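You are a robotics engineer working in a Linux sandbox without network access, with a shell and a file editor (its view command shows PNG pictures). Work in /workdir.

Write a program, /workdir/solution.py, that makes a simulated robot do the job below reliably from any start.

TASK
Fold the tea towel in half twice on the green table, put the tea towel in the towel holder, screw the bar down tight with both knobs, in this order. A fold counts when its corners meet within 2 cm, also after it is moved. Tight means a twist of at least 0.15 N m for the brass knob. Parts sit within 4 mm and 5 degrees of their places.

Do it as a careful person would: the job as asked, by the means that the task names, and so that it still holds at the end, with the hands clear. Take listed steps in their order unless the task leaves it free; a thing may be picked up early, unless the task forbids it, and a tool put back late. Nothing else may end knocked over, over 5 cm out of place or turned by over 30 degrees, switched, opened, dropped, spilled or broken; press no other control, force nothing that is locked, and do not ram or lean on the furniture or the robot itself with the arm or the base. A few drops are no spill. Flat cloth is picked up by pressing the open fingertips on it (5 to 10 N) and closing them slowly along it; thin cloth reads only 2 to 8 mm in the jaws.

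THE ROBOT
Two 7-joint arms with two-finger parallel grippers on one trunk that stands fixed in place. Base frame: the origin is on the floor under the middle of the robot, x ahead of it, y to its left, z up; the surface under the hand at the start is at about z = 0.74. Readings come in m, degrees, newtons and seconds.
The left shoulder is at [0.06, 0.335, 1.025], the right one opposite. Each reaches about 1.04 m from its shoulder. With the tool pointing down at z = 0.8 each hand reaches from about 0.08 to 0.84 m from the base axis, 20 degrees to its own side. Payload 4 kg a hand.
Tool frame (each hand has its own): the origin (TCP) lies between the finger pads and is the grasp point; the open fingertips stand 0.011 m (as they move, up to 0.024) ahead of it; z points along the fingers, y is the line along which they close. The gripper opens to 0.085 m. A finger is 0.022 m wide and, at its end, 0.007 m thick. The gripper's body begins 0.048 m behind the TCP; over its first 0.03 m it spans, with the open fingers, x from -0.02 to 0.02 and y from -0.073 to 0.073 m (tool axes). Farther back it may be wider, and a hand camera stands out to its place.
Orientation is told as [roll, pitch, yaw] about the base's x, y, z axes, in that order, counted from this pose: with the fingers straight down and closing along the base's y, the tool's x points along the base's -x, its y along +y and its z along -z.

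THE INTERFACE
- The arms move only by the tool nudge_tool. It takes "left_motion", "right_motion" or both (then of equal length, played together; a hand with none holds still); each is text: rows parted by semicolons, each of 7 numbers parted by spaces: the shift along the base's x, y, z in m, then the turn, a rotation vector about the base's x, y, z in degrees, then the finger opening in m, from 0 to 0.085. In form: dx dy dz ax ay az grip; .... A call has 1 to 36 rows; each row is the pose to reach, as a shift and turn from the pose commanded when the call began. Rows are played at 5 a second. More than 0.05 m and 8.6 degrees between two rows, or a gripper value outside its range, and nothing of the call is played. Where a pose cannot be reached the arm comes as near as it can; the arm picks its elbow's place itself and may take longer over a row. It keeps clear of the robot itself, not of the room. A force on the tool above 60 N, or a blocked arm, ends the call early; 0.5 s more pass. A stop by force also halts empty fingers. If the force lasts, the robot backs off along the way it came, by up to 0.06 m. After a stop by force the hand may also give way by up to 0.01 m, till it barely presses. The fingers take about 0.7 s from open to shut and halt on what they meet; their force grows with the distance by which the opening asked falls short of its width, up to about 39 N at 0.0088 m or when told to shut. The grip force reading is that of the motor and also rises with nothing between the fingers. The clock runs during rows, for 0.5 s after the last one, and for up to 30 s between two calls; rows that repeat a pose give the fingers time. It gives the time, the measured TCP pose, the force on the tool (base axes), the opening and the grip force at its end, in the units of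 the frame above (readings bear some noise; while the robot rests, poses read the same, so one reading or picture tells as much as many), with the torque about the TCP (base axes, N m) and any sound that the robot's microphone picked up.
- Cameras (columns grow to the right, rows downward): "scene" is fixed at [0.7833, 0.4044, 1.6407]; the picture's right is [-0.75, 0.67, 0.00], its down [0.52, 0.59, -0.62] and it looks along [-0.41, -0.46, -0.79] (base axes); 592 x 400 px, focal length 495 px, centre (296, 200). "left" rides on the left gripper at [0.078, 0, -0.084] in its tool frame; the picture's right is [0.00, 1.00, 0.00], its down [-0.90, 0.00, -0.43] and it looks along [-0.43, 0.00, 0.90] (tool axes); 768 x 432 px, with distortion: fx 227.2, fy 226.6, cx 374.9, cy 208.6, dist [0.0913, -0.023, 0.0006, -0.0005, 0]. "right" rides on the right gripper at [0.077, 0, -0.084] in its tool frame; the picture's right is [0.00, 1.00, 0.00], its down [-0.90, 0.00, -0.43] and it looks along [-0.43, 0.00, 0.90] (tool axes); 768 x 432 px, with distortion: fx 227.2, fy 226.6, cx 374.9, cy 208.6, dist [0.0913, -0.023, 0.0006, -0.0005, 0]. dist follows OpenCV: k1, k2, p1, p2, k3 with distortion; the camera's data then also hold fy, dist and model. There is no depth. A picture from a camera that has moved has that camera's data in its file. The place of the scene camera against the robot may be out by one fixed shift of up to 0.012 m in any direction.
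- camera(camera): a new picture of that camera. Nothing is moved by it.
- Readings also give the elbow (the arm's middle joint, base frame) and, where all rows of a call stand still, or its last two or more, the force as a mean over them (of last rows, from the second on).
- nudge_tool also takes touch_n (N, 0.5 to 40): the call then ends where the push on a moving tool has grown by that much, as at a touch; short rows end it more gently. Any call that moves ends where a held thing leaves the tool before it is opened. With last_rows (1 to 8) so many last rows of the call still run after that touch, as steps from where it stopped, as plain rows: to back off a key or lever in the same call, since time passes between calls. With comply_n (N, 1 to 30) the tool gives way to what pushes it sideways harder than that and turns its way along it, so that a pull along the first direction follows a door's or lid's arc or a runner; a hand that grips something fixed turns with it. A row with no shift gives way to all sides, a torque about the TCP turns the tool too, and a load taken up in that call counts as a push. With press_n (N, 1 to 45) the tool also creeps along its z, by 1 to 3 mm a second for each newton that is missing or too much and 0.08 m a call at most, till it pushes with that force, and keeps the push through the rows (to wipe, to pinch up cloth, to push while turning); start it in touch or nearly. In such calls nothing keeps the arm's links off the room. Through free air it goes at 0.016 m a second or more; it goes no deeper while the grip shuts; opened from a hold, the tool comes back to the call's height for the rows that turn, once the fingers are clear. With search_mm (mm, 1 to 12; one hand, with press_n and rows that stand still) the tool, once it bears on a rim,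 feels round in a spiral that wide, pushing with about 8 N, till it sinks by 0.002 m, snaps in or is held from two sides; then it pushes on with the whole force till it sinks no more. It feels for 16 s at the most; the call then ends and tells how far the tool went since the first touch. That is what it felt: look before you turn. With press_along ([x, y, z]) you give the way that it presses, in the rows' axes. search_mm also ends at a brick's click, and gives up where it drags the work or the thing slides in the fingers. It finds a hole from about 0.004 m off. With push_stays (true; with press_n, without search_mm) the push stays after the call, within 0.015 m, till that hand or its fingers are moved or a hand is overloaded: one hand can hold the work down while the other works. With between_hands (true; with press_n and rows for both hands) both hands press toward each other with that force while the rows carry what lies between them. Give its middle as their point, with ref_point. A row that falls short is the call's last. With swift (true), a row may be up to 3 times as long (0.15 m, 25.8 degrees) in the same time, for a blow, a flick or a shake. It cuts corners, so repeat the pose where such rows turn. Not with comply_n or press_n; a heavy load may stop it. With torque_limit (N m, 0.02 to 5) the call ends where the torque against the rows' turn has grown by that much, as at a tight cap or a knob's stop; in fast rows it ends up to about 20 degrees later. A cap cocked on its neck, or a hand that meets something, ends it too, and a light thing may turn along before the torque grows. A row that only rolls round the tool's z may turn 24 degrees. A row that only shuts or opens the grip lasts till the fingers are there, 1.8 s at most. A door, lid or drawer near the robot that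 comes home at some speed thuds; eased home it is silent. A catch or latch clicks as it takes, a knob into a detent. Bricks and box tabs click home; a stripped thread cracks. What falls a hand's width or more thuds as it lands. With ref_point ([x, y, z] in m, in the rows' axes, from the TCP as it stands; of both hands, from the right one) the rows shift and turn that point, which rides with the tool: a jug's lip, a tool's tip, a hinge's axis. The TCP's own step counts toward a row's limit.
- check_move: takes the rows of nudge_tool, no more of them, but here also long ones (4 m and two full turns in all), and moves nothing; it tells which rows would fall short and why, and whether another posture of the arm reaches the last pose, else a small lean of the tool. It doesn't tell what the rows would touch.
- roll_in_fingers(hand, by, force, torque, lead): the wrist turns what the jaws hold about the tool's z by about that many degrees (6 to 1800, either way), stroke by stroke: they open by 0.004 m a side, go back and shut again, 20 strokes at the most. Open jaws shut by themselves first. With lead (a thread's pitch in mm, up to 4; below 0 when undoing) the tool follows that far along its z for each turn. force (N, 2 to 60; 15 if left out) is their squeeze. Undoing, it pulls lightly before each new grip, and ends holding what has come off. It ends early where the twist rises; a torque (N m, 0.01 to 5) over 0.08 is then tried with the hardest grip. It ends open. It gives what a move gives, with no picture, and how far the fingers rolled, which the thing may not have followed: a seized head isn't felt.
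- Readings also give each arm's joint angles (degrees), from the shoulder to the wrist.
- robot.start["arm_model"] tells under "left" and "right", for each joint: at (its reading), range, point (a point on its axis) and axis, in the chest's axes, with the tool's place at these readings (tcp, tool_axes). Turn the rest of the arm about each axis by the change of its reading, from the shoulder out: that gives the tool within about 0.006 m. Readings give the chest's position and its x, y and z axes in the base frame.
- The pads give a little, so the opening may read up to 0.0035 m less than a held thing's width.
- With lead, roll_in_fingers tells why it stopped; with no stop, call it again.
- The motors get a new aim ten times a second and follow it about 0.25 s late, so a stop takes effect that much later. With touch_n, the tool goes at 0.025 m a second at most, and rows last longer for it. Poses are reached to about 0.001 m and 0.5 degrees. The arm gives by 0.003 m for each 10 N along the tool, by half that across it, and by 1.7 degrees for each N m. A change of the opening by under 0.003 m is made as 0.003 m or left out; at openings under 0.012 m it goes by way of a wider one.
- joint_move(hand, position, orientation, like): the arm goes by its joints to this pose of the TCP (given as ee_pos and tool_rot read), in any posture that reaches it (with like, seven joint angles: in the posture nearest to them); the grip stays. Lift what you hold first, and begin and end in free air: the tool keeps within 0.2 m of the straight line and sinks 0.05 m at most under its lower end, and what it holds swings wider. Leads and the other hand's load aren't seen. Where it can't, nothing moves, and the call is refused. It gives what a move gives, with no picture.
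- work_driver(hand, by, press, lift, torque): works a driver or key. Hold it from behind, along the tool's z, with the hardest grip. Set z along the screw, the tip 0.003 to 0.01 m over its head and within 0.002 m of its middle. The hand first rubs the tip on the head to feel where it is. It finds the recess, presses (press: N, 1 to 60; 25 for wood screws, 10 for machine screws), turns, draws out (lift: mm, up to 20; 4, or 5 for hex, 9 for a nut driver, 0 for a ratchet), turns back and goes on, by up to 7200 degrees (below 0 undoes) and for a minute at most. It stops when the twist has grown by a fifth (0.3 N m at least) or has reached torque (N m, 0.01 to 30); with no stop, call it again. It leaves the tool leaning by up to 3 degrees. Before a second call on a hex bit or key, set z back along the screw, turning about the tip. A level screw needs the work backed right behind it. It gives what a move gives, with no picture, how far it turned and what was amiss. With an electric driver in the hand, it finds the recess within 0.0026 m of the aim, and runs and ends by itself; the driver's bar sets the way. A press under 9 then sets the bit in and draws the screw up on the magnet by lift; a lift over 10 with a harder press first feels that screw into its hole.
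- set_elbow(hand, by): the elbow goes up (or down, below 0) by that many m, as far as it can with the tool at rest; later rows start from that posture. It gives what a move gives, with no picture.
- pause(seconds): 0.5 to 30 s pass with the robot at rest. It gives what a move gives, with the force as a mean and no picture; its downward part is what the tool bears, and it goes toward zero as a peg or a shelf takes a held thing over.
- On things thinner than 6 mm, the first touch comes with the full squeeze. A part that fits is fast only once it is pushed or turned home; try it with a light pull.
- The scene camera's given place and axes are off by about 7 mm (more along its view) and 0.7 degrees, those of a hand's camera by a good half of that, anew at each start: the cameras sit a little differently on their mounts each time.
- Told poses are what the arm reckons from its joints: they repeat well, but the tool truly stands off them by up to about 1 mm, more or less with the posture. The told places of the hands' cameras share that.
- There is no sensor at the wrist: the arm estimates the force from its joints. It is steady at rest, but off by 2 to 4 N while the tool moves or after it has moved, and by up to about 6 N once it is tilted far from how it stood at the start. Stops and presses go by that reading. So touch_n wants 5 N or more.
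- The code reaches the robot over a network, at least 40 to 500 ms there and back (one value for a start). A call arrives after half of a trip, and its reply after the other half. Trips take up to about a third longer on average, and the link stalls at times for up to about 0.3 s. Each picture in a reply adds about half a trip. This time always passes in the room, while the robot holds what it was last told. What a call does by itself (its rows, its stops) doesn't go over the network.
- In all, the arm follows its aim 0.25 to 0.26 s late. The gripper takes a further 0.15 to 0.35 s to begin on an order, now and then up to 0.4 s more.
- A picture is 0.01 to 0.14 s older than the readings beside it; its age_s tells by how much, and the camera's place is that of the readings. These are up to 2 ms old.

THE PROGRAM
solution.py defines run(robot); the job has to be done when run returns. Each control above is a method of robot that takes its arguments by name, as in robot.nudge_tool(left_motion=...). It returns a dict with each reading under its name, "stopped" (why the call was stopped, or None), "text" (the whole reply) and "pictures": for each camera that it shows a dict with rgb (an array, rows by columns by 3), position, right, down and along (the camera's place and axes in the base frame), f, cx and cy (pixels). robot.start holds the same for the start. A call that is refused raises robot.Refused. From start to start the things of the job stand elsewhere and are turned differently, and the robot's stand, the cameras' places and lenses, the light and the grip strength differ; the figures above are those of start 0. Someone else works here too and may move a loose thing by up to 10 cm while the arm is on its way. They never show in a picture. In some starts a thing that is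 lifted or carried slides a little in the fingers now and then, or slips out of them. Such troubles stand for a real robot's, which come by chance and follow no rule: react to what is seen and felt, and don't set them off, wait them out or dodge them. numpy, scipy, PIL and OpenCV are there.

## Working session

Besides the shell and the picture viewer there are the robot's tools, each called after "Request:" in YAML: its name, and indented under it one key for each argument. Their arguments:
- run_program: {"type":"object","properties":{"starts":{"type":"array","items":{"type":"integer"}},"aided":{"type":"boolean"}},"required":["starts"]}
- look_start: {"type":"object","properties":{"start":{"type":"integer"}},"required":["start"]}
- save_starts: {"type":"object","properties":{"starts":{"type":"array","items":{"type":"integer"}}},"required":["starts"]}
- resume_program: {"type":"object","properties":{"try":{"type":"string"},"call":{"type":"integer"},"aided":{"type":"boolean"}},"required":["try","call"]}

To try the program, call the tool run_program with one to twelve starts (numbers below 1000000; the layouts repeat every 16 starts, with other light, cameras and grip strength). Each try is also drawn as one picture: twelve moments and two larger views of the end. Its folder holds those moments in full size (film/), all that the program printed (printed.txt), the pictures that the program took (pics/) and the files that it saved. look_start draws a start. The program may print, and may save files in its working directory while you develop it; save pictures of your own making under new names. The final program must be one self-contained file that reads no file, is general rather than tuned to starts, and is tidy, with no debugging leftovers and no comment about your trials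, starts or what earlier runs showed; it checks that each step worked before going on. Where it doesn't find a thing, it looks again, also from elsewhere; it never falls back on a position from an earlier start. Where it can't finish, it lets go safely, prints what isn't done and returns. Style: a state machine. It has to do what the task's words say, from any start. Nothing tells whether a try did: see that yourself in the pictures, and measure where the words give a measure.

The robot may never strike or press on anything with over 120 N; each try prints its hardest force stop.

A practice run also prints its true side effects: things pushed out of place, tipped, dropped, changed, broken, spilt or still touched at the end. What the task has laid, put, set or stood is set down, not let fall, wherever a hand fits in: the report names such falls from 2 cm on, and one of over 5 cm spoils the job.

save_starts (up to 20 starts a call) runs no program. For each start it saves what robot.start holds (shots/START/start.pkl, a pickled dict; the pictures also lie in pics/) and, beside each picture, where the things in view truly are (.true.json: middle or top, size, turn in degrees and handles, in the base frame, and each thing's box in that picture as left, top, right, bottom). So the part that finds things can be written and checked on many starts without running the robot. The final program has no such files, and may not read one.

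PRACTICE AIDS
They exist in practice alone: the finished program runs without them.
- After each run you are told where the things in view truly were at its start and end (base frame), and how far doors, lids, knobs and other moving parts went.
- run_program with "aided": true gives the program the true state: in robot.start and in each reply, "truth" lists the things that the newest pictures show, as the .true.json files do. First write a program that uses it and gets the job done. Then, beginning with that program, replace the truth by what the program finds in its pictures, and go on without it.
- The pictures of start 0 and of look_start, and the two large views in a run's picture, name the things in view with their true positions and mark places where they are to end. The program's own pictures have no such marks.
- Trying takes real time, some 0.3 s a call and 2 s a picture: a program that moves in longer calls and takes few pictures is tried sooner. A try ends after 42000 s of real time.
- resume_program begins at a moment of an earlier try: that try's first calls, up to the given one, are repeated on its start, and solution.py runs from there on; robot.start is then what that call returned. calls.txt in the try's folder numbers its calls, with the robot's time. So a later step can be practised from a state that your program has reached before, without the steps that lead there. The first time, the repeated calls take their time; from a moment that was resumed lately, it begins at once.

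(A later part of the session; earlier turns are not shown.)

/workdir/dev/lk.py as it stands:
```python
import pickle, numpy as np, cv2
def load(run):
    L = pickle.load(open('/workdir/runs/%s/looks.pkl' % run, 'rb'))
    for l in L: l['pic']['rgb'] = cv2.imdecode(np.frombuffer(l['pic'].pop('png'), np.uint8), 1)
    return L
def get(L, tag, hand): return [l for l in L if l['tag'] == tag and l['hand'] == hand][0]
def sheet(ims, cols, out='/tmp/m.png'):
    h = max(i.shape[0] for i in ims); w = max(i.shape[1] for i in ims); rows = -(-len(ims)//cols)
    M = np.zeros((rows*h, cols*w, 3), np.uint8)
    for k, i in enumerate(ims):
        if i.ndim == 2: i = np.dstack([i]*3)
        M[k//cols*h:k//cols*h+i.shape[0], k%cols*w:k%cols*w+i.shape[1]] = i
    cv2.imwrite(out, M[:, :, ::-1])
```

View /tmp/m.png

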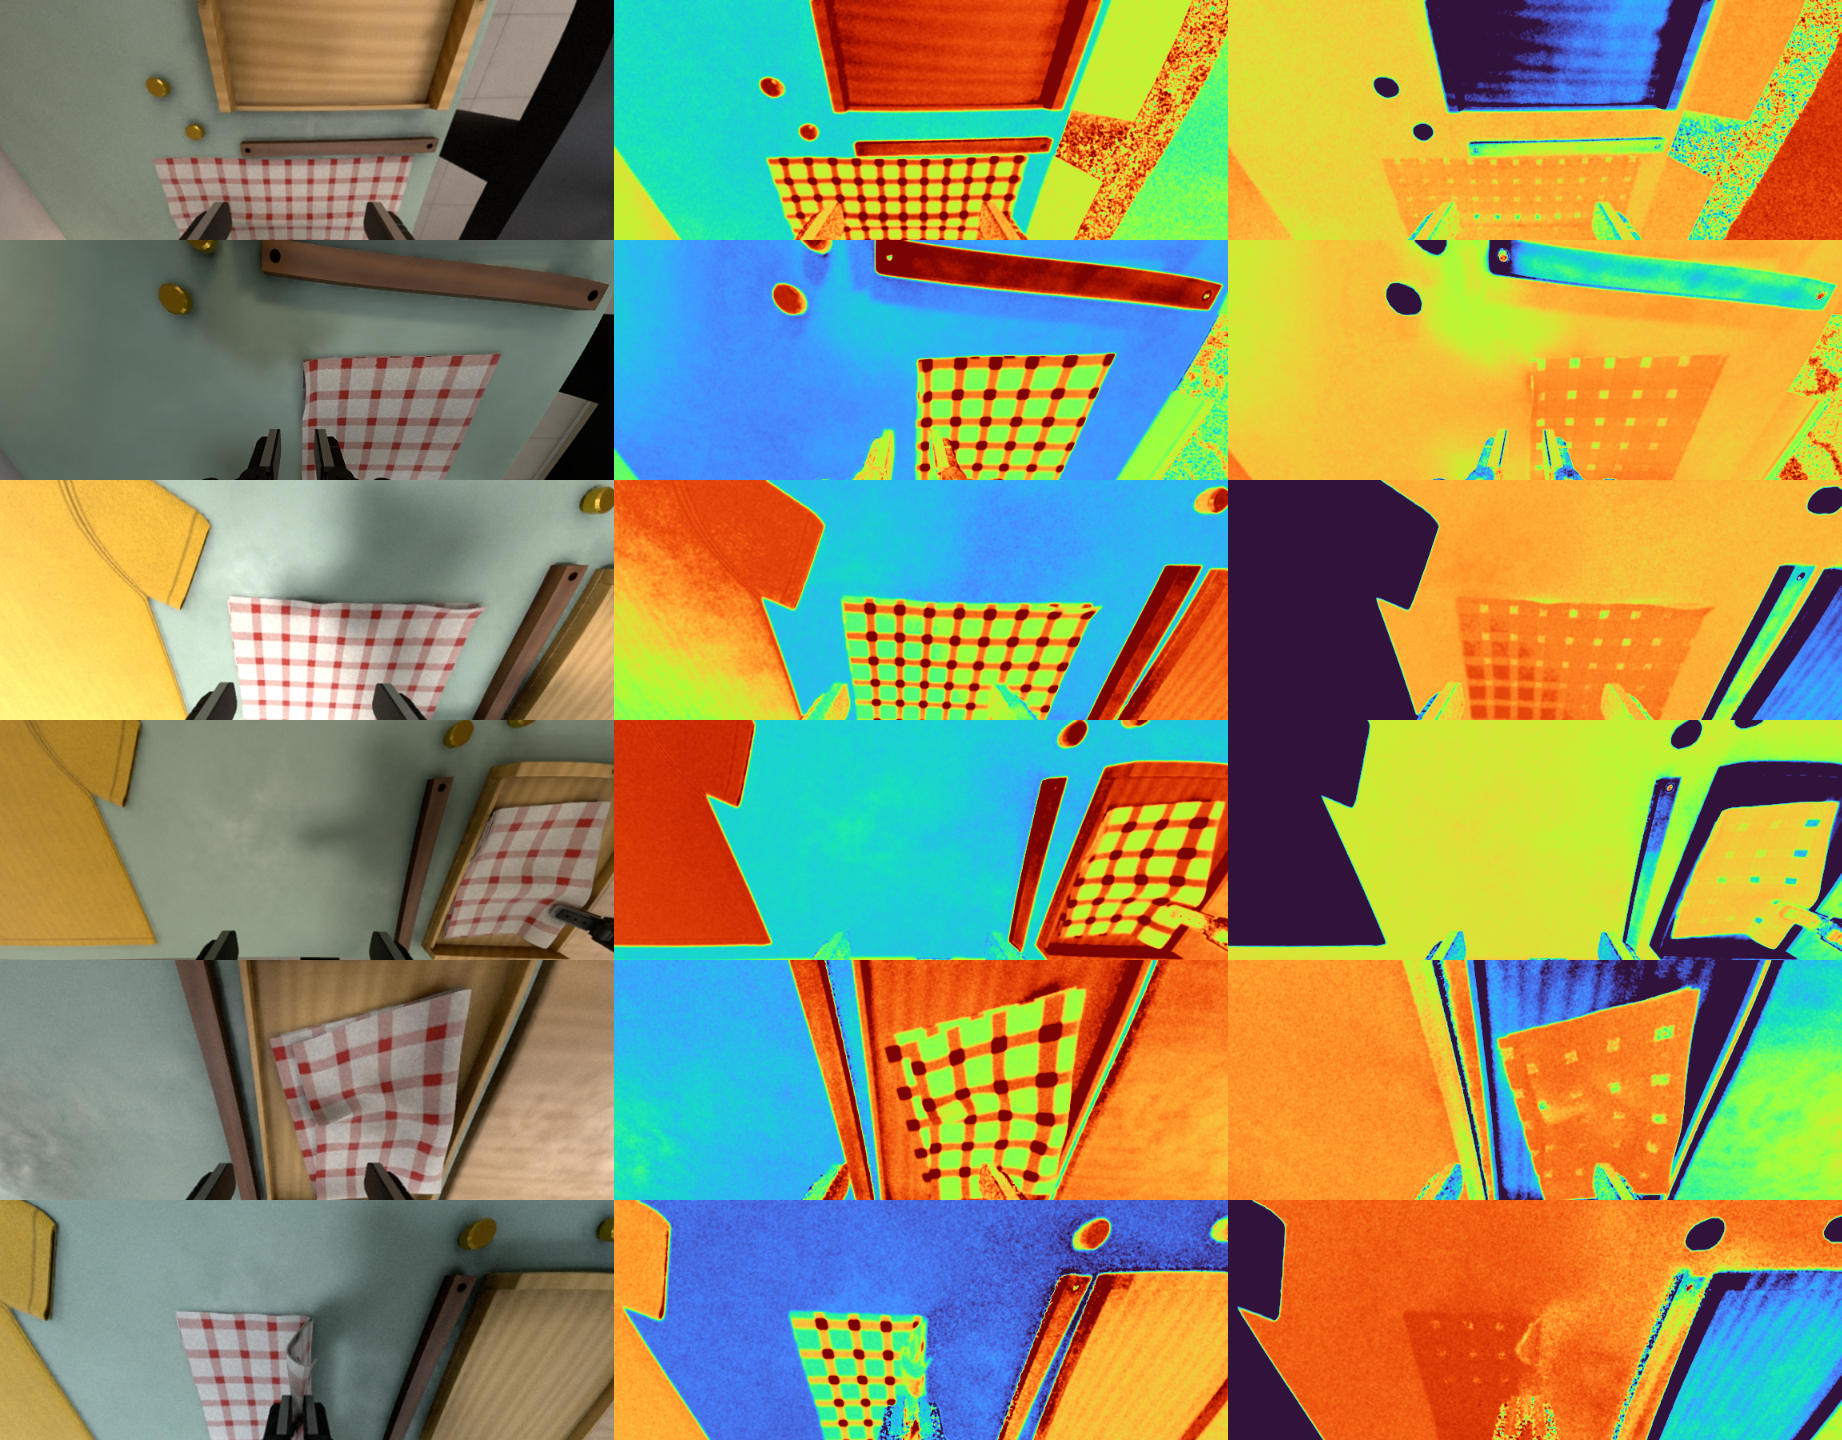

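```bash
mkdir -p /workdir/src; cd /workdir; cat > dev/c3.py <<'E'
import sys, time; sys.path.insert(0,'/workdir/dev')
from lk import *
from scipy.spatial.transform import Rotation as Rot
from scipy.spatial import cKDTree
from scipy.optimize import least_squares
from scipy import ndimage as ni
np.set_printoptions(precision=2,suppress=True,linewidth=200)
ZT=.74
class V:
    def __init__(s,l):
        p=l['pic']; s.h=l['hand']; s.c=np.array(p['position']); s.R=np.array([p['right'],p['down'],p['along']])
        u,_,vt=np.linalg.svd(s.R); s.R=u@vt
        s.K=np.array([[p['f'],0,p['cx']],[0,p['fy'],p['cy']],[0,0,1.]]); s.dist=np.array(p['dist'])
        im=cv2.GaussianBlur(p['rgb'].astype(np.float32),(0,0),0.7)+4
        a=np.log(im[...,0]/im[...,1]); b=np.log(im[...,2]/im[...,1]); G=im[...,1]
        g=(a<-.03)&(a>-.35)&(G>50); g[235:]=0; a0=np.median(a[g]); b0=np.median(b[g]); G0=np.median(G[g])
        a-=a0; b-=b0
        red=(a>.52)&(b>-.45*a)&(im[...,0]>.4*G0)
        n,lab,st,_=cv2.connectedComponentsWithStats(red.astype(np.uint8))
        cloth=(a>.07)&(b>-.1)&(G>.5*G0)|red
        P=[]
        for i in range(1,n):
            x,y,w,h,ar=st[i]
            if ar<12 or ar>900 or x<6 or y<6 or x+w>762 or y+h>426: continue
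            if cloth[y-4:y+h+4,x-4:x+w+4].mean()<.97: continue
            R=im[y-2:y+h+2,x-2:x+w+2]; d=(R[...,0]-R[...,1])/R[...,0]; hi=np.percentile(d[lab[y-2:y+h+2,x-2:x+w+2]==i],80)
            wg=np.clip(d-(0.3+hi)/2+.06,0,.12); yy,xx=np.mgrid[y-2:y+h+2,x-2:x+w+2]
            if wg.sum()>0: P.append([(xx*wg).sum()/wg.sum(),(yy*wg).sum()/wg.sum()])
        s.px=np.array(P).reshape(-1,2); s.n=s.norm(s.px) if len(P) else np.zeros((0,2))
    def norm(s,px): return cv2.undistortPointsIter(np.array(px,float).reshape(-1,1,2),s.K,s.dist,None,None,(3,30,1e-9)).reshape(-1,2)
    def plane(s,n,m,z=ZT+.001):
        n=(n-m[7:9])/(1+m[6])
        R=Rot.from_rotvec(m[3:6]).as_matrix()@s.R; c=s.c+m[:3]@s.R
        d=np.c_[n,np.ones(len(n))]@R
        return (c+d*((z-c[2])/d[:,2])[:,None])[:,:2]
def calib(Vs,sig):
    M=np.zeros(18); mm=lambda M,h: (M[:9] if h=='left' else M[9:])*sig
    for gate in (.016,.005,.002):
        P=[v.plane(v.n,mm(M,v.h)) for v in Vs]; pairs=[]
        for i in range(len(Vs)):
            for j in range(i):
                if len(P[i]) and len(P[j]):
                    d,k=cKDTree(P[j]).query(P[i]); ok=d<gate
                    if ok.sum()>3: pairs.append((i,j,np.flatnonzero(ok),k[ok]))
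        def res(M):
            P=[v.plane(v.n,mm(M,v.h)) for v in Vs]
            return np.concatenate([(P[i][a]-P[j][b]).ravel()/(gate/5) for i,j,a,b in pairs]+[M*.5])
        r=least_squares(res,M,loss='cauchy',max_nfev=15); M=r.x
    e=r.fun[:-18]*gate/5
    return {h:mm(M,h) for h in ('left','right')},len(e)//2,np.median(abs(e))*1000
if __name__=='__main__':
  for s in range(12):
    L=load('012_start%d'%s); t=time.time()
    Vs=[V(l) for l in L if l['tag'] in ('start','survey0','survey1','pre1')]
    for sig in (np.array([.003]*3+[.005]*3+[0,0,0]),np.array([.003]*3+[.005]*3+[.01,.005,.005])):
        M,n,e=calib(Vs,sig); k=np.array([1000]*3+[57.3]*3+[100,227,227])
        P=Vs[4].plane(Vs[4].n,M['left']); c=P[np.argmin(np.linalg.norm(P-[.58,.16],axis=1))]
        print(s,[len(v.n) for v in Vs],n,'%.2f'%e,M['left']*k,M['right']*k,c*1000)
E
python3 dev/c3.py
```

```text
0 [76, 54, 43, 61, 50, 56, 44, 47] 903 0.39 [ 3.02  5.81 -5.23  0.29  0.44 -0.15  0.    0.    0.  ] [ 2.41 -1.32  1.84  0.32  0.2  -0.05  0.    0.    0.  ] [580.01 161.21]
0 [76, 54, 43, 61, 50, 56, 44, 47] 895 0.33 [ 2.88  6.33 -2.16 -0.07  0.25 -0.13 -0.94  0.61 -1.15] [ 3.21 -2.11  2.68  0.24  0.21  0.   -0.29  0.45 -0.95] [579.7  161.21]
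1 [69, 72, 44, 22, 41, 62, 45, 46] 823 0.29 [ 1.32  0.97 -1.84 -0.19  0.08 -0.25 -0.   -0.   -0.  ] [ 1.02 -2.78 -0.22 -0.01  0.16  0.32  0.    0.    0.  ] [578.39 158.77]
1 [69, 72, 44, 22, 41, 62, 45, 46] 834 0.21 [ 0.92  0.94 -3.27 -0.07  0.17 -0.24  0.5  -0.68  0.46] [-0.77 -2.35 -2.36  0.13  0.15  0.28  0.71 -1.35  0.89] [578.45 158.82]
2 [67, 67, 44, 65, 40, 61, 42, 42] 954 0.28 [-2.53 -2.35 -0.02 -0.41 -0.14  0.31 -0.   -0.    0.  ] [ 5.96 -0.74 -3.38 -0.14 -0.33 -0.18  0.    0.    0.  ] [579.85 160.83]
2 [67, 67, 44, 65, 40, 61, 42, 42] 953 0.20 [-3.71 -2.17  1.67 -0.57 -0.18  0.32 -0.67 -0.8  -0.61] [ 5.96 -1.04 -1.73 -0.29 -0.28 -0.14 -0.54 -0.26 -0.85] [579.73 160.99]
3 [71, 71, 44, 22, 50, 55, 45, 45] 827 0.23 [-0.19  3.91 -1.03  0.37  0.32  0.41  0.    0.   -0.  ] [ 1.03  0.12  2.52  0.01 -0.35  0.15  0.    0.    0.  ] [579.39 161.56]
3 [71, 71, 44, 22, 50, 55, 45, 45] 827 0.15 [-0.86  3.52 -0.66  0.18  0.27  0.39 -0.14 -0.31 -1.12] [ 1.03 -0.43  3.26 -0.11 -0.3   0.18 -0.26 -0.23 -0.9 ] [579.44 161.67]
4 [70, 68, 41, 22, 35, 62, 40, 42] 747 0.26 [-2.13 -0.37  5.63  0.04  0.03  0.38  0.    0.   -0.  ] [ 1.03 -4.21  6.73 -0.11  0.14 -0.32  0.    0.    0.  ] [580.2  159.37]
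4 [70, 68, 41, 22, 35, 62, 40, 42] 747 0.23 [-2.74 -0.39  5.11  0.05  0.03  0.44  0.16 -0.54 -0.06] [-0.07 -4.95  6.68 -0.15  0.18 -0.28  0.07 -1.06 -0.73] [580.15 159.5 ]
5 [77, 63, 44, 22, 44, 56, 43, 48] 713 0.35 [-0.92  3.61  4.87 -0.09 -0.37  0.31 -0.    0.    0.  ] [-3.49  0.46  0.72  0.07 -0.25 -0.35  0.    0.    0.  ] [578.62 159.81]
5 [77, 63, 44, 22, 44, 56, 43, 48] 788 0.30 [-0.9   3.68  4.72  0.08 -0.33  0.33  0.09 -0.2   0.79] [-6.26  2.39  3.8  -0.02 -0.04 -0.42 -0.72 -2.95  0.92] [578.58 159.77]
6 [70, 70, 44, 22, 46, 61, 45, 45] 781 0.33 [ 1.88  3.44 -2.56  0.28  0.1  -0.54  0.    0.    0.  ] [ 1.29  0.49  4.35 -0.2   0.5  -0.57  0.    0.    0.  ] [580.35 162.17]
6 [70, 70, 44, 22, 46, 61, 45, 45] 806 0.28 [ 2.02  3.57  0.11  0.01 -0.04 -0.54 -0.88  0.69 -1.02] [ 2.77  0.7   7.78 -0.39  0.52 -0.55 -1.07  1.02 -0.62] [580.19 162.17]
7 [77, 71, 43, 22, 41, 61, 46, 47] 749 0.33 [-2.2  -6.66  2.19  0.09  0.15  0.26  0.    0.    0.  ] [-2.48 -3.22  2.66  0.25 -0.4   0.2   0.    0.    0.  ] [577.63 159.39]
7 [77, 71, 43, 22, 41, 61, 46, 47] 833 0.27 [-2.33 -6.82  0.49  0.3   0.24  0.29  0.63 -0.53  0.73] [-4.32 -3.36 -2.96  0.65 -0.34  0.17  1.59 -1.89  1.55] [577.69 159.35]
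8 [75, 65, 44, 22, 50, 61, 46, 44] 842 0.40 [ 2.89  0.   -5.21  0.16 -0.53  0.1   0.   -0.    0.  ] [ 0.58 -2.42 -0.56  0.23  0.22 -0.09  0.    0.    0.  ] [578.07 161.38]
8 [75, 65, 44, 22, 50, 61, 46, 44] 851 0.25 [ 2.41  0.23 -4.81 -0.1  -0.56  0.1  -0.19 -0.23 -0.95] [ 0.96 -3.88  1.13 -0.07  0.32 -0.02 -0.58 -0.2  -2.24] [577.98 161.51]
9 [71, 65, 44, 57, 36, 57, 47, 40] 871 0.35 [ 0.93 -4.29  2.01  0.2  -0.57 -0.03  0.   -0.    0.  ] [ 5.94  4.09 -2.92  0.13 -0.22  0.54  0.    0.    0.  ] [577.17 161.08]
9 [71, 65, 44, 57, 36, 57, 47, 40] 883 0.32 [ 0.86 -4.37  1.54  0.15 -0.62  0.02  0.17  0.22 -0.38] [ 3.83  3.35 -0.56 -0.17 -0.12  0.52 -0.77 -1.55 -1.66] [577.09 161.19]
10 [77, 62, 44, 63, 50, 56, 45, 39] 920 0.24 [-0.15  0.16  3.68 -0.39  0.17 -0.5  -0.    0.   -0.  ] [ 4.24  3.32 15.11  0.02  0.11 -0.13  0.    0.    0.  ] [580.   160.08]
10 [77, 62, 44, 63, 50, 56, 45, 39] 923 0.20 [-0.69 -0.01  5.32 -0.55  0.07 -0.48 -0.58 -0.06 -0.87] [ 3.57  3.06 15.09  0.01  0.11 -0.13  0.01 -0.52 -0.22] [579.91 160.2 ]
11 [71, 70, 44, 22, 50, 60, 46, 45] 817 0.31 [ 1.29 -1.98 -3.07  0.32  0.14 -0.14  0.    0.    0.  ] [-0.64  0.39 -1.97 -0.08 -0.01 -0.25  0.    0.    0.  ] [579.49 159.22]
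11 [71, 70, 44, 22, 50, 60, 46, 45] 826 0.30 [ 1.13 -2.1  -3.14  0.27  0.11 -0.13  0.04  0.06 -0.27] [-2.7   0.4  -4.11  0.05 -0.04 -0.28  0.69 -1.31  0.59] [579.51 159.31]
```

```bash
cd /workdir; cat > dev/c4.py <<'E'
from c3 import *
def slope(v,P): return (P-v.c[:2])/(v.c[2]-ZT)
def calib(Vs,sig,free=False):
    nv=len(Vs); M=np.zeros(18+(2*nv if free else 0)); mm=lambda M,h: (M[:9] if h=='left' else M[9:18])*sig
    def pts(M): return [v.plane(v.n,mm(M,v.h))+(M[18+2*i:20+2*i]*.0005 if free else 0) for i,v in enumerate(Vs)]
    for gate,s0 in ((.018,.003),(.007,.0008),(.005,.0003)):
        P=pts(M); pairs=[]
        for i in range(len(Vs)):
            for j in range(i):
                if len(P[i]) and len(P[j]):
                    d,k=cKDTree(P[j]).query(P[i]); ok=d<gate
                    if ok.sum()>3:
                        t=slope(Vs[i],P[i][ok])-slope(Vs[j],P[i][ok]); tn=np.linalg.norm(t,axis=1)[:,None]; t=t/tn
                        pairs.append((i,j,np.flatnonzero(ok),k[ok],np.stack([t/np.hypot(s0,tn*.0008),t[:,::-1]*[1,-1]/s0],1)))
        def res(M):
            P=pts(M)
            return np.concatenate([np.einsum('nij,nj->ni',W,P[i][a]-P[j][b]).ravel() for i,j,a,b,W in pairs]+[M*1.5])
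        r=least_squares(res,M,loss='cauchy',max_nfev=15); M=r.x
    e=r.fun[:-len(M)][1::2]*s0
    return {h:mm(M,h) for h in ('left','right')},len(e),np.median(abs(e))*1000,M[18:]*.5
for s in range(12):
    L=load('012_start%d'%s); t=time.time()
    Vs=[V(l) for l in L if l['tag'] in ('start','survey0','survey1','pre1')]
    for sig,fr in ((np.array([.003,.003,.007]+[.005]*3+[0,0,0]),0),(np.array([.003,.003,.007]+[.005]*3+[.01,.005,.005]),0)):
        M,n,e,o=calib(Vs,sig,fr); k=np.array([1000]*3+[57.3]*3+[100,227,227])
        P=Vs[4].plane(Vs[4].n,M['left']); c=P[np.argmin(np.linalg.norm(P-[.58,.16],axis=1))]
        print(s,n,'%.2f'%e,M['left']*k,M['right']*k,c*1000)
E
cd dev; python3 c4.py
```

```text
0 973 0.28 [ 3.02  5.95 -5.12  0.28  0.43 -0.11  0.    0.   -0.  ] [ 2.64 -1.92  1.75  0.41  0.23 -0.05  0.    0.    0.  ] [579.92 161.22]
0 973 0.23 [ 2.93  6.6  -2.51 -0.03  0.32 -0.11 -0.89  0.32 -0.82] [ 3.5  -1.75  3.49  0.24  0.25 -0.01 -0.53  0.41 -0.67] [579.66 161.19]
1 887 0.25 [ 1.41  0.81 -1.77 -0.16  0.09 -0.23  0.   -0.    0.  ] [ 0.78 -2.5   0.02 -0.07  0.13  0.29  0.    0.    0.  ] [578.4  158.76]
1 887 0.19 [ 0.9   0.71 -2.83 -0.08  0.13 -0.21  0.4  -0.6   0.25] [-0.84 -2.33 -2.52  0.11  0.15  0.27  0.78 -1.36  0.83] [578.45 158.83]
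2 1017 0.23 [-2.51 -2.48  0.08 -0.39 -0.12  0.33 -0.   -0.   -0.  ] [ 6.05 -0.77 -3.38 -0.14 -0.32 -0.17  0.    0.    0.  ] [579.86 160.89]
2 1018 0.17 [-3.55 -2.17  1.37 -0.54 -0.12  0.36 -0.56 -0.97 -0.48] [ 5.85 -0.95 -1.9  -0.28 -0.28 -0.15 -0.46 -0.34 -0.74] [579.73 160.94]
3 892 0.18 [-0.26  3.92 -0.97  0.36  0.3   0.4  -0.   -0.    0.  ] [ 1.08 -0.04  2.57  0.03 -0.34  0.16  0.    0.    0.  ] [579.4  161.55]
3 890 0.11 [-0.91  3.58 -0.8   0.23  0.28  0.39 -0.09 -0.41 -0.86] [ 1.06 -0.46  3.24 -0.09 -0.3   0.18 -0.23 -0.23 -0.82] [579.45 161.68]
4 794 0.23 [-2.24 -0.53  5.54  0.06  0.02  0.36 -0.   -0.    0.  ] [ 1.12 -4.54  6.66 -0.05  0.15 -0.3   0.    0.    0.  ] [580.28 159.43]
4 795 0.19 [-2.69 -0.57  5.17  0.11  0.03  0.4   0.13 -0.43  0.13] [-0.35 -5.19  6.51 -0.11  0.18 -0.27  0.14 -1.28 -0.7 ] [580.25 159.51]
5 878 0.35 [-0.52  3.58  4.65 -0.08 -0.29  0.33 -0.    0.    0.  ] [-2.3   0.61  0.76  0.06 -0.16 -0.34  0.    0.    0.  ] [578.66 159.74]
5 876 0.29 [-0.76  3.49  4.9   0.12 -0.29  0.35  0.02 -0.27  0.83] [-6.96  2.25  2.97  0.1  -0.08 -0.43 -0.41 -3.23  1.37] [578.65 159.74]
6 872 0.28 [ 2.42  3.92 -2.42  0.19  0.14 -0.5  -0.    0.   -0.  ] [ 1.39  0.59  4.48 -0.21  0.5  -0.55  0.    0.    0.  ] [580.22 161.85]
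6 876 0.21 [ 2.92  4.27 -0.19  0.01  0.08 -0.48 -0.83  0.6  -0.54] [ 2.94  0.88  8.01 -0.43  0.52 -0.53 -1.15  1.15 -0.67] [580.06 161.77]
7 906 0.29 [-2.04 -6.78  2.18  0.12  0.17  0.31  0.   -0.    0.  ] [-2.15 -3.22  2.48  0.25 -0.36  0.17  0.    0.    0.  ] [577.63 159.37]
7 908 0.23 [-2.36 -7.55  0.01  0.34  0.23  0.31  0.88 -0.51  0.39] [-4.39 -3.22 -2.8   0.62 -0.33  0.14  1.55 -1.93  1.53] [577.86 159.38]
8 910 0.35 [ 2.73 -0.12 -4.95  0.16 -0.56  0.06  0.   -0.    0.  ] [ 0.75 -2.27 -0.74  0.22  0.25 -0.07  0.    0.    0.  ] [578.11 161.37]
8 911 0.25 [ 2.4  -0.02 -4.82 -0.07 -0.55  0.1  -0.15 -0.27 -1.  ] [ 0.89 -3.64  1.12 -0.04  0.33 -0.04 -0.55 -0.25 -1.95] [578.04 161.51]
9 955 0.35 [ 1.04 -4.4   2.2   0.2  -0.55 -0.03  0.   -0.   -0.  ] [ 6.25  4.04 -3.14  0.11 -0.17  0.52  0.    0.    0.  ] [577.21 161.03]
9 961 0.29 [ 1.03 -4.53  1.87  0.16 -0.63  0.06  0.13  0.3  -0.39] [ 3.02  3.62 -0.38 -0.13 -0.13  0.52 -0.75 -1.94 -1.35] [577.12 161.13]
10 1012 0.21 [-0.03  0.39  3.66 -0.42  0.18 -0.48 -0.   -0.    0.  ] [ 4.48  3.28 15.21  0.02  0.12 -0.13  0.    0.    0.  ] [579.93 160.05]
10 1010 0.16 [-0.54  0.2   5.33 -0.55  0.11 -0.46 -0.58 -0.11 -0.68] [ 3.61  3.18 14.92  0.02  0.12 -0.14  0.09 -0.58 -0.07] [579.86 160.15]
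11 892 0.30 [ 1.26 -2.19 -3.03  0.35  0.13 -0.13  0.    0.   -0.  ] [-0.7   0.19 -2.11 -0.06 -0.01 -0.27  0.    0.    0.  ] [579.55 159.2 ]
11 894 0.26 [ 1.29 -2.54 -3.16  0.29  0.09 -0.15  0.07  0.27 -0.46] [-2.75  0.02 -4.85  0.09 -0.05 -0.27  0.92 -1.28  0.48] [579.65 159.27]
```

```bash
cd /workdir; ls runs/011_start0/pics | grep png; python3 - <<'E'
import sys,glob; sys.path.insert(0,'dev')
from lk import *
fs=sorted(f for f in glob.glob('runs/011_start0/pics/*.png') if '000' not in f)
sheet([cv2.imread(f)[:,:,::-1] for f in fs[:8]],2)
E
grep -h -A2 '\] shut' runs/013_start*/printed.txt | grep -o 'gap [0-9.]*' | head -0; for s in 0 1 2 3 4 5 6 7 8 9 10 11; do grep -h -A2 '\] shut' runs/013_start$s/printed.txt | grep -o 'gap [0-9.]*' | tr '\n' ' '; echo; done
```

```text
000_left.png
000_right.png
000_scene.png
011_left.png
012_right.png
017_left.png
018_right.png
029_right.png
040_right.png
041_left.png
050_right.png
060_right.png
061_left.png
gap 0.0024 gap 0.0024 gap 0.0061 gap 0.0048 gap 0.0848 gap 0.0072 
gap 0.0024 gap 0.0028 gap 0.006 gap 0.0068 gap 0.0852 gap 0.0036 
gap 0.0024 gap 0.0024 gap 0.008 gap 0.0048 gap 0.0852 gap 0.0068 
gap 0.0023 gap 0.0026 gap 0.0076 gap 0.0073 gap 0.0848 gap 0.0089 
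gap 0.0027 gap 0.0024 gap 0.006 gap 0.0036 gap 0.0848 gap 0.0 
gap 0.0036 gap 0.0027 gap 0.0072 gap 0.0084 gap 0.0853 gap 0.0036 
gap 0.0029 gap 0.0029 gap 0.0079 gap 0.0029 gap 0.0852 gap 0.0048 
gap 0.0025 gap 0.0025 gap 0.0068 gap 0.004 gap 0.0853 gap 0.0028 
gap 0.0023 gap 0.0023 gap 0.0076 gap 0.0069 gap 0.0851 gap 0.005 
gap 0.0023 gap 0.0023 gap 0.006 gap 0.0039 gap 0.0853 gap 0.0 
gap 0.0023 gap 0.0023 gap 0.0099 gap 0.0036 gap 0.0851 gap 0.002 
gap 0.0024 gap 0.0024 gap 0.0067 gap 0.004 gap 0.0851 gap 0.0035 
```

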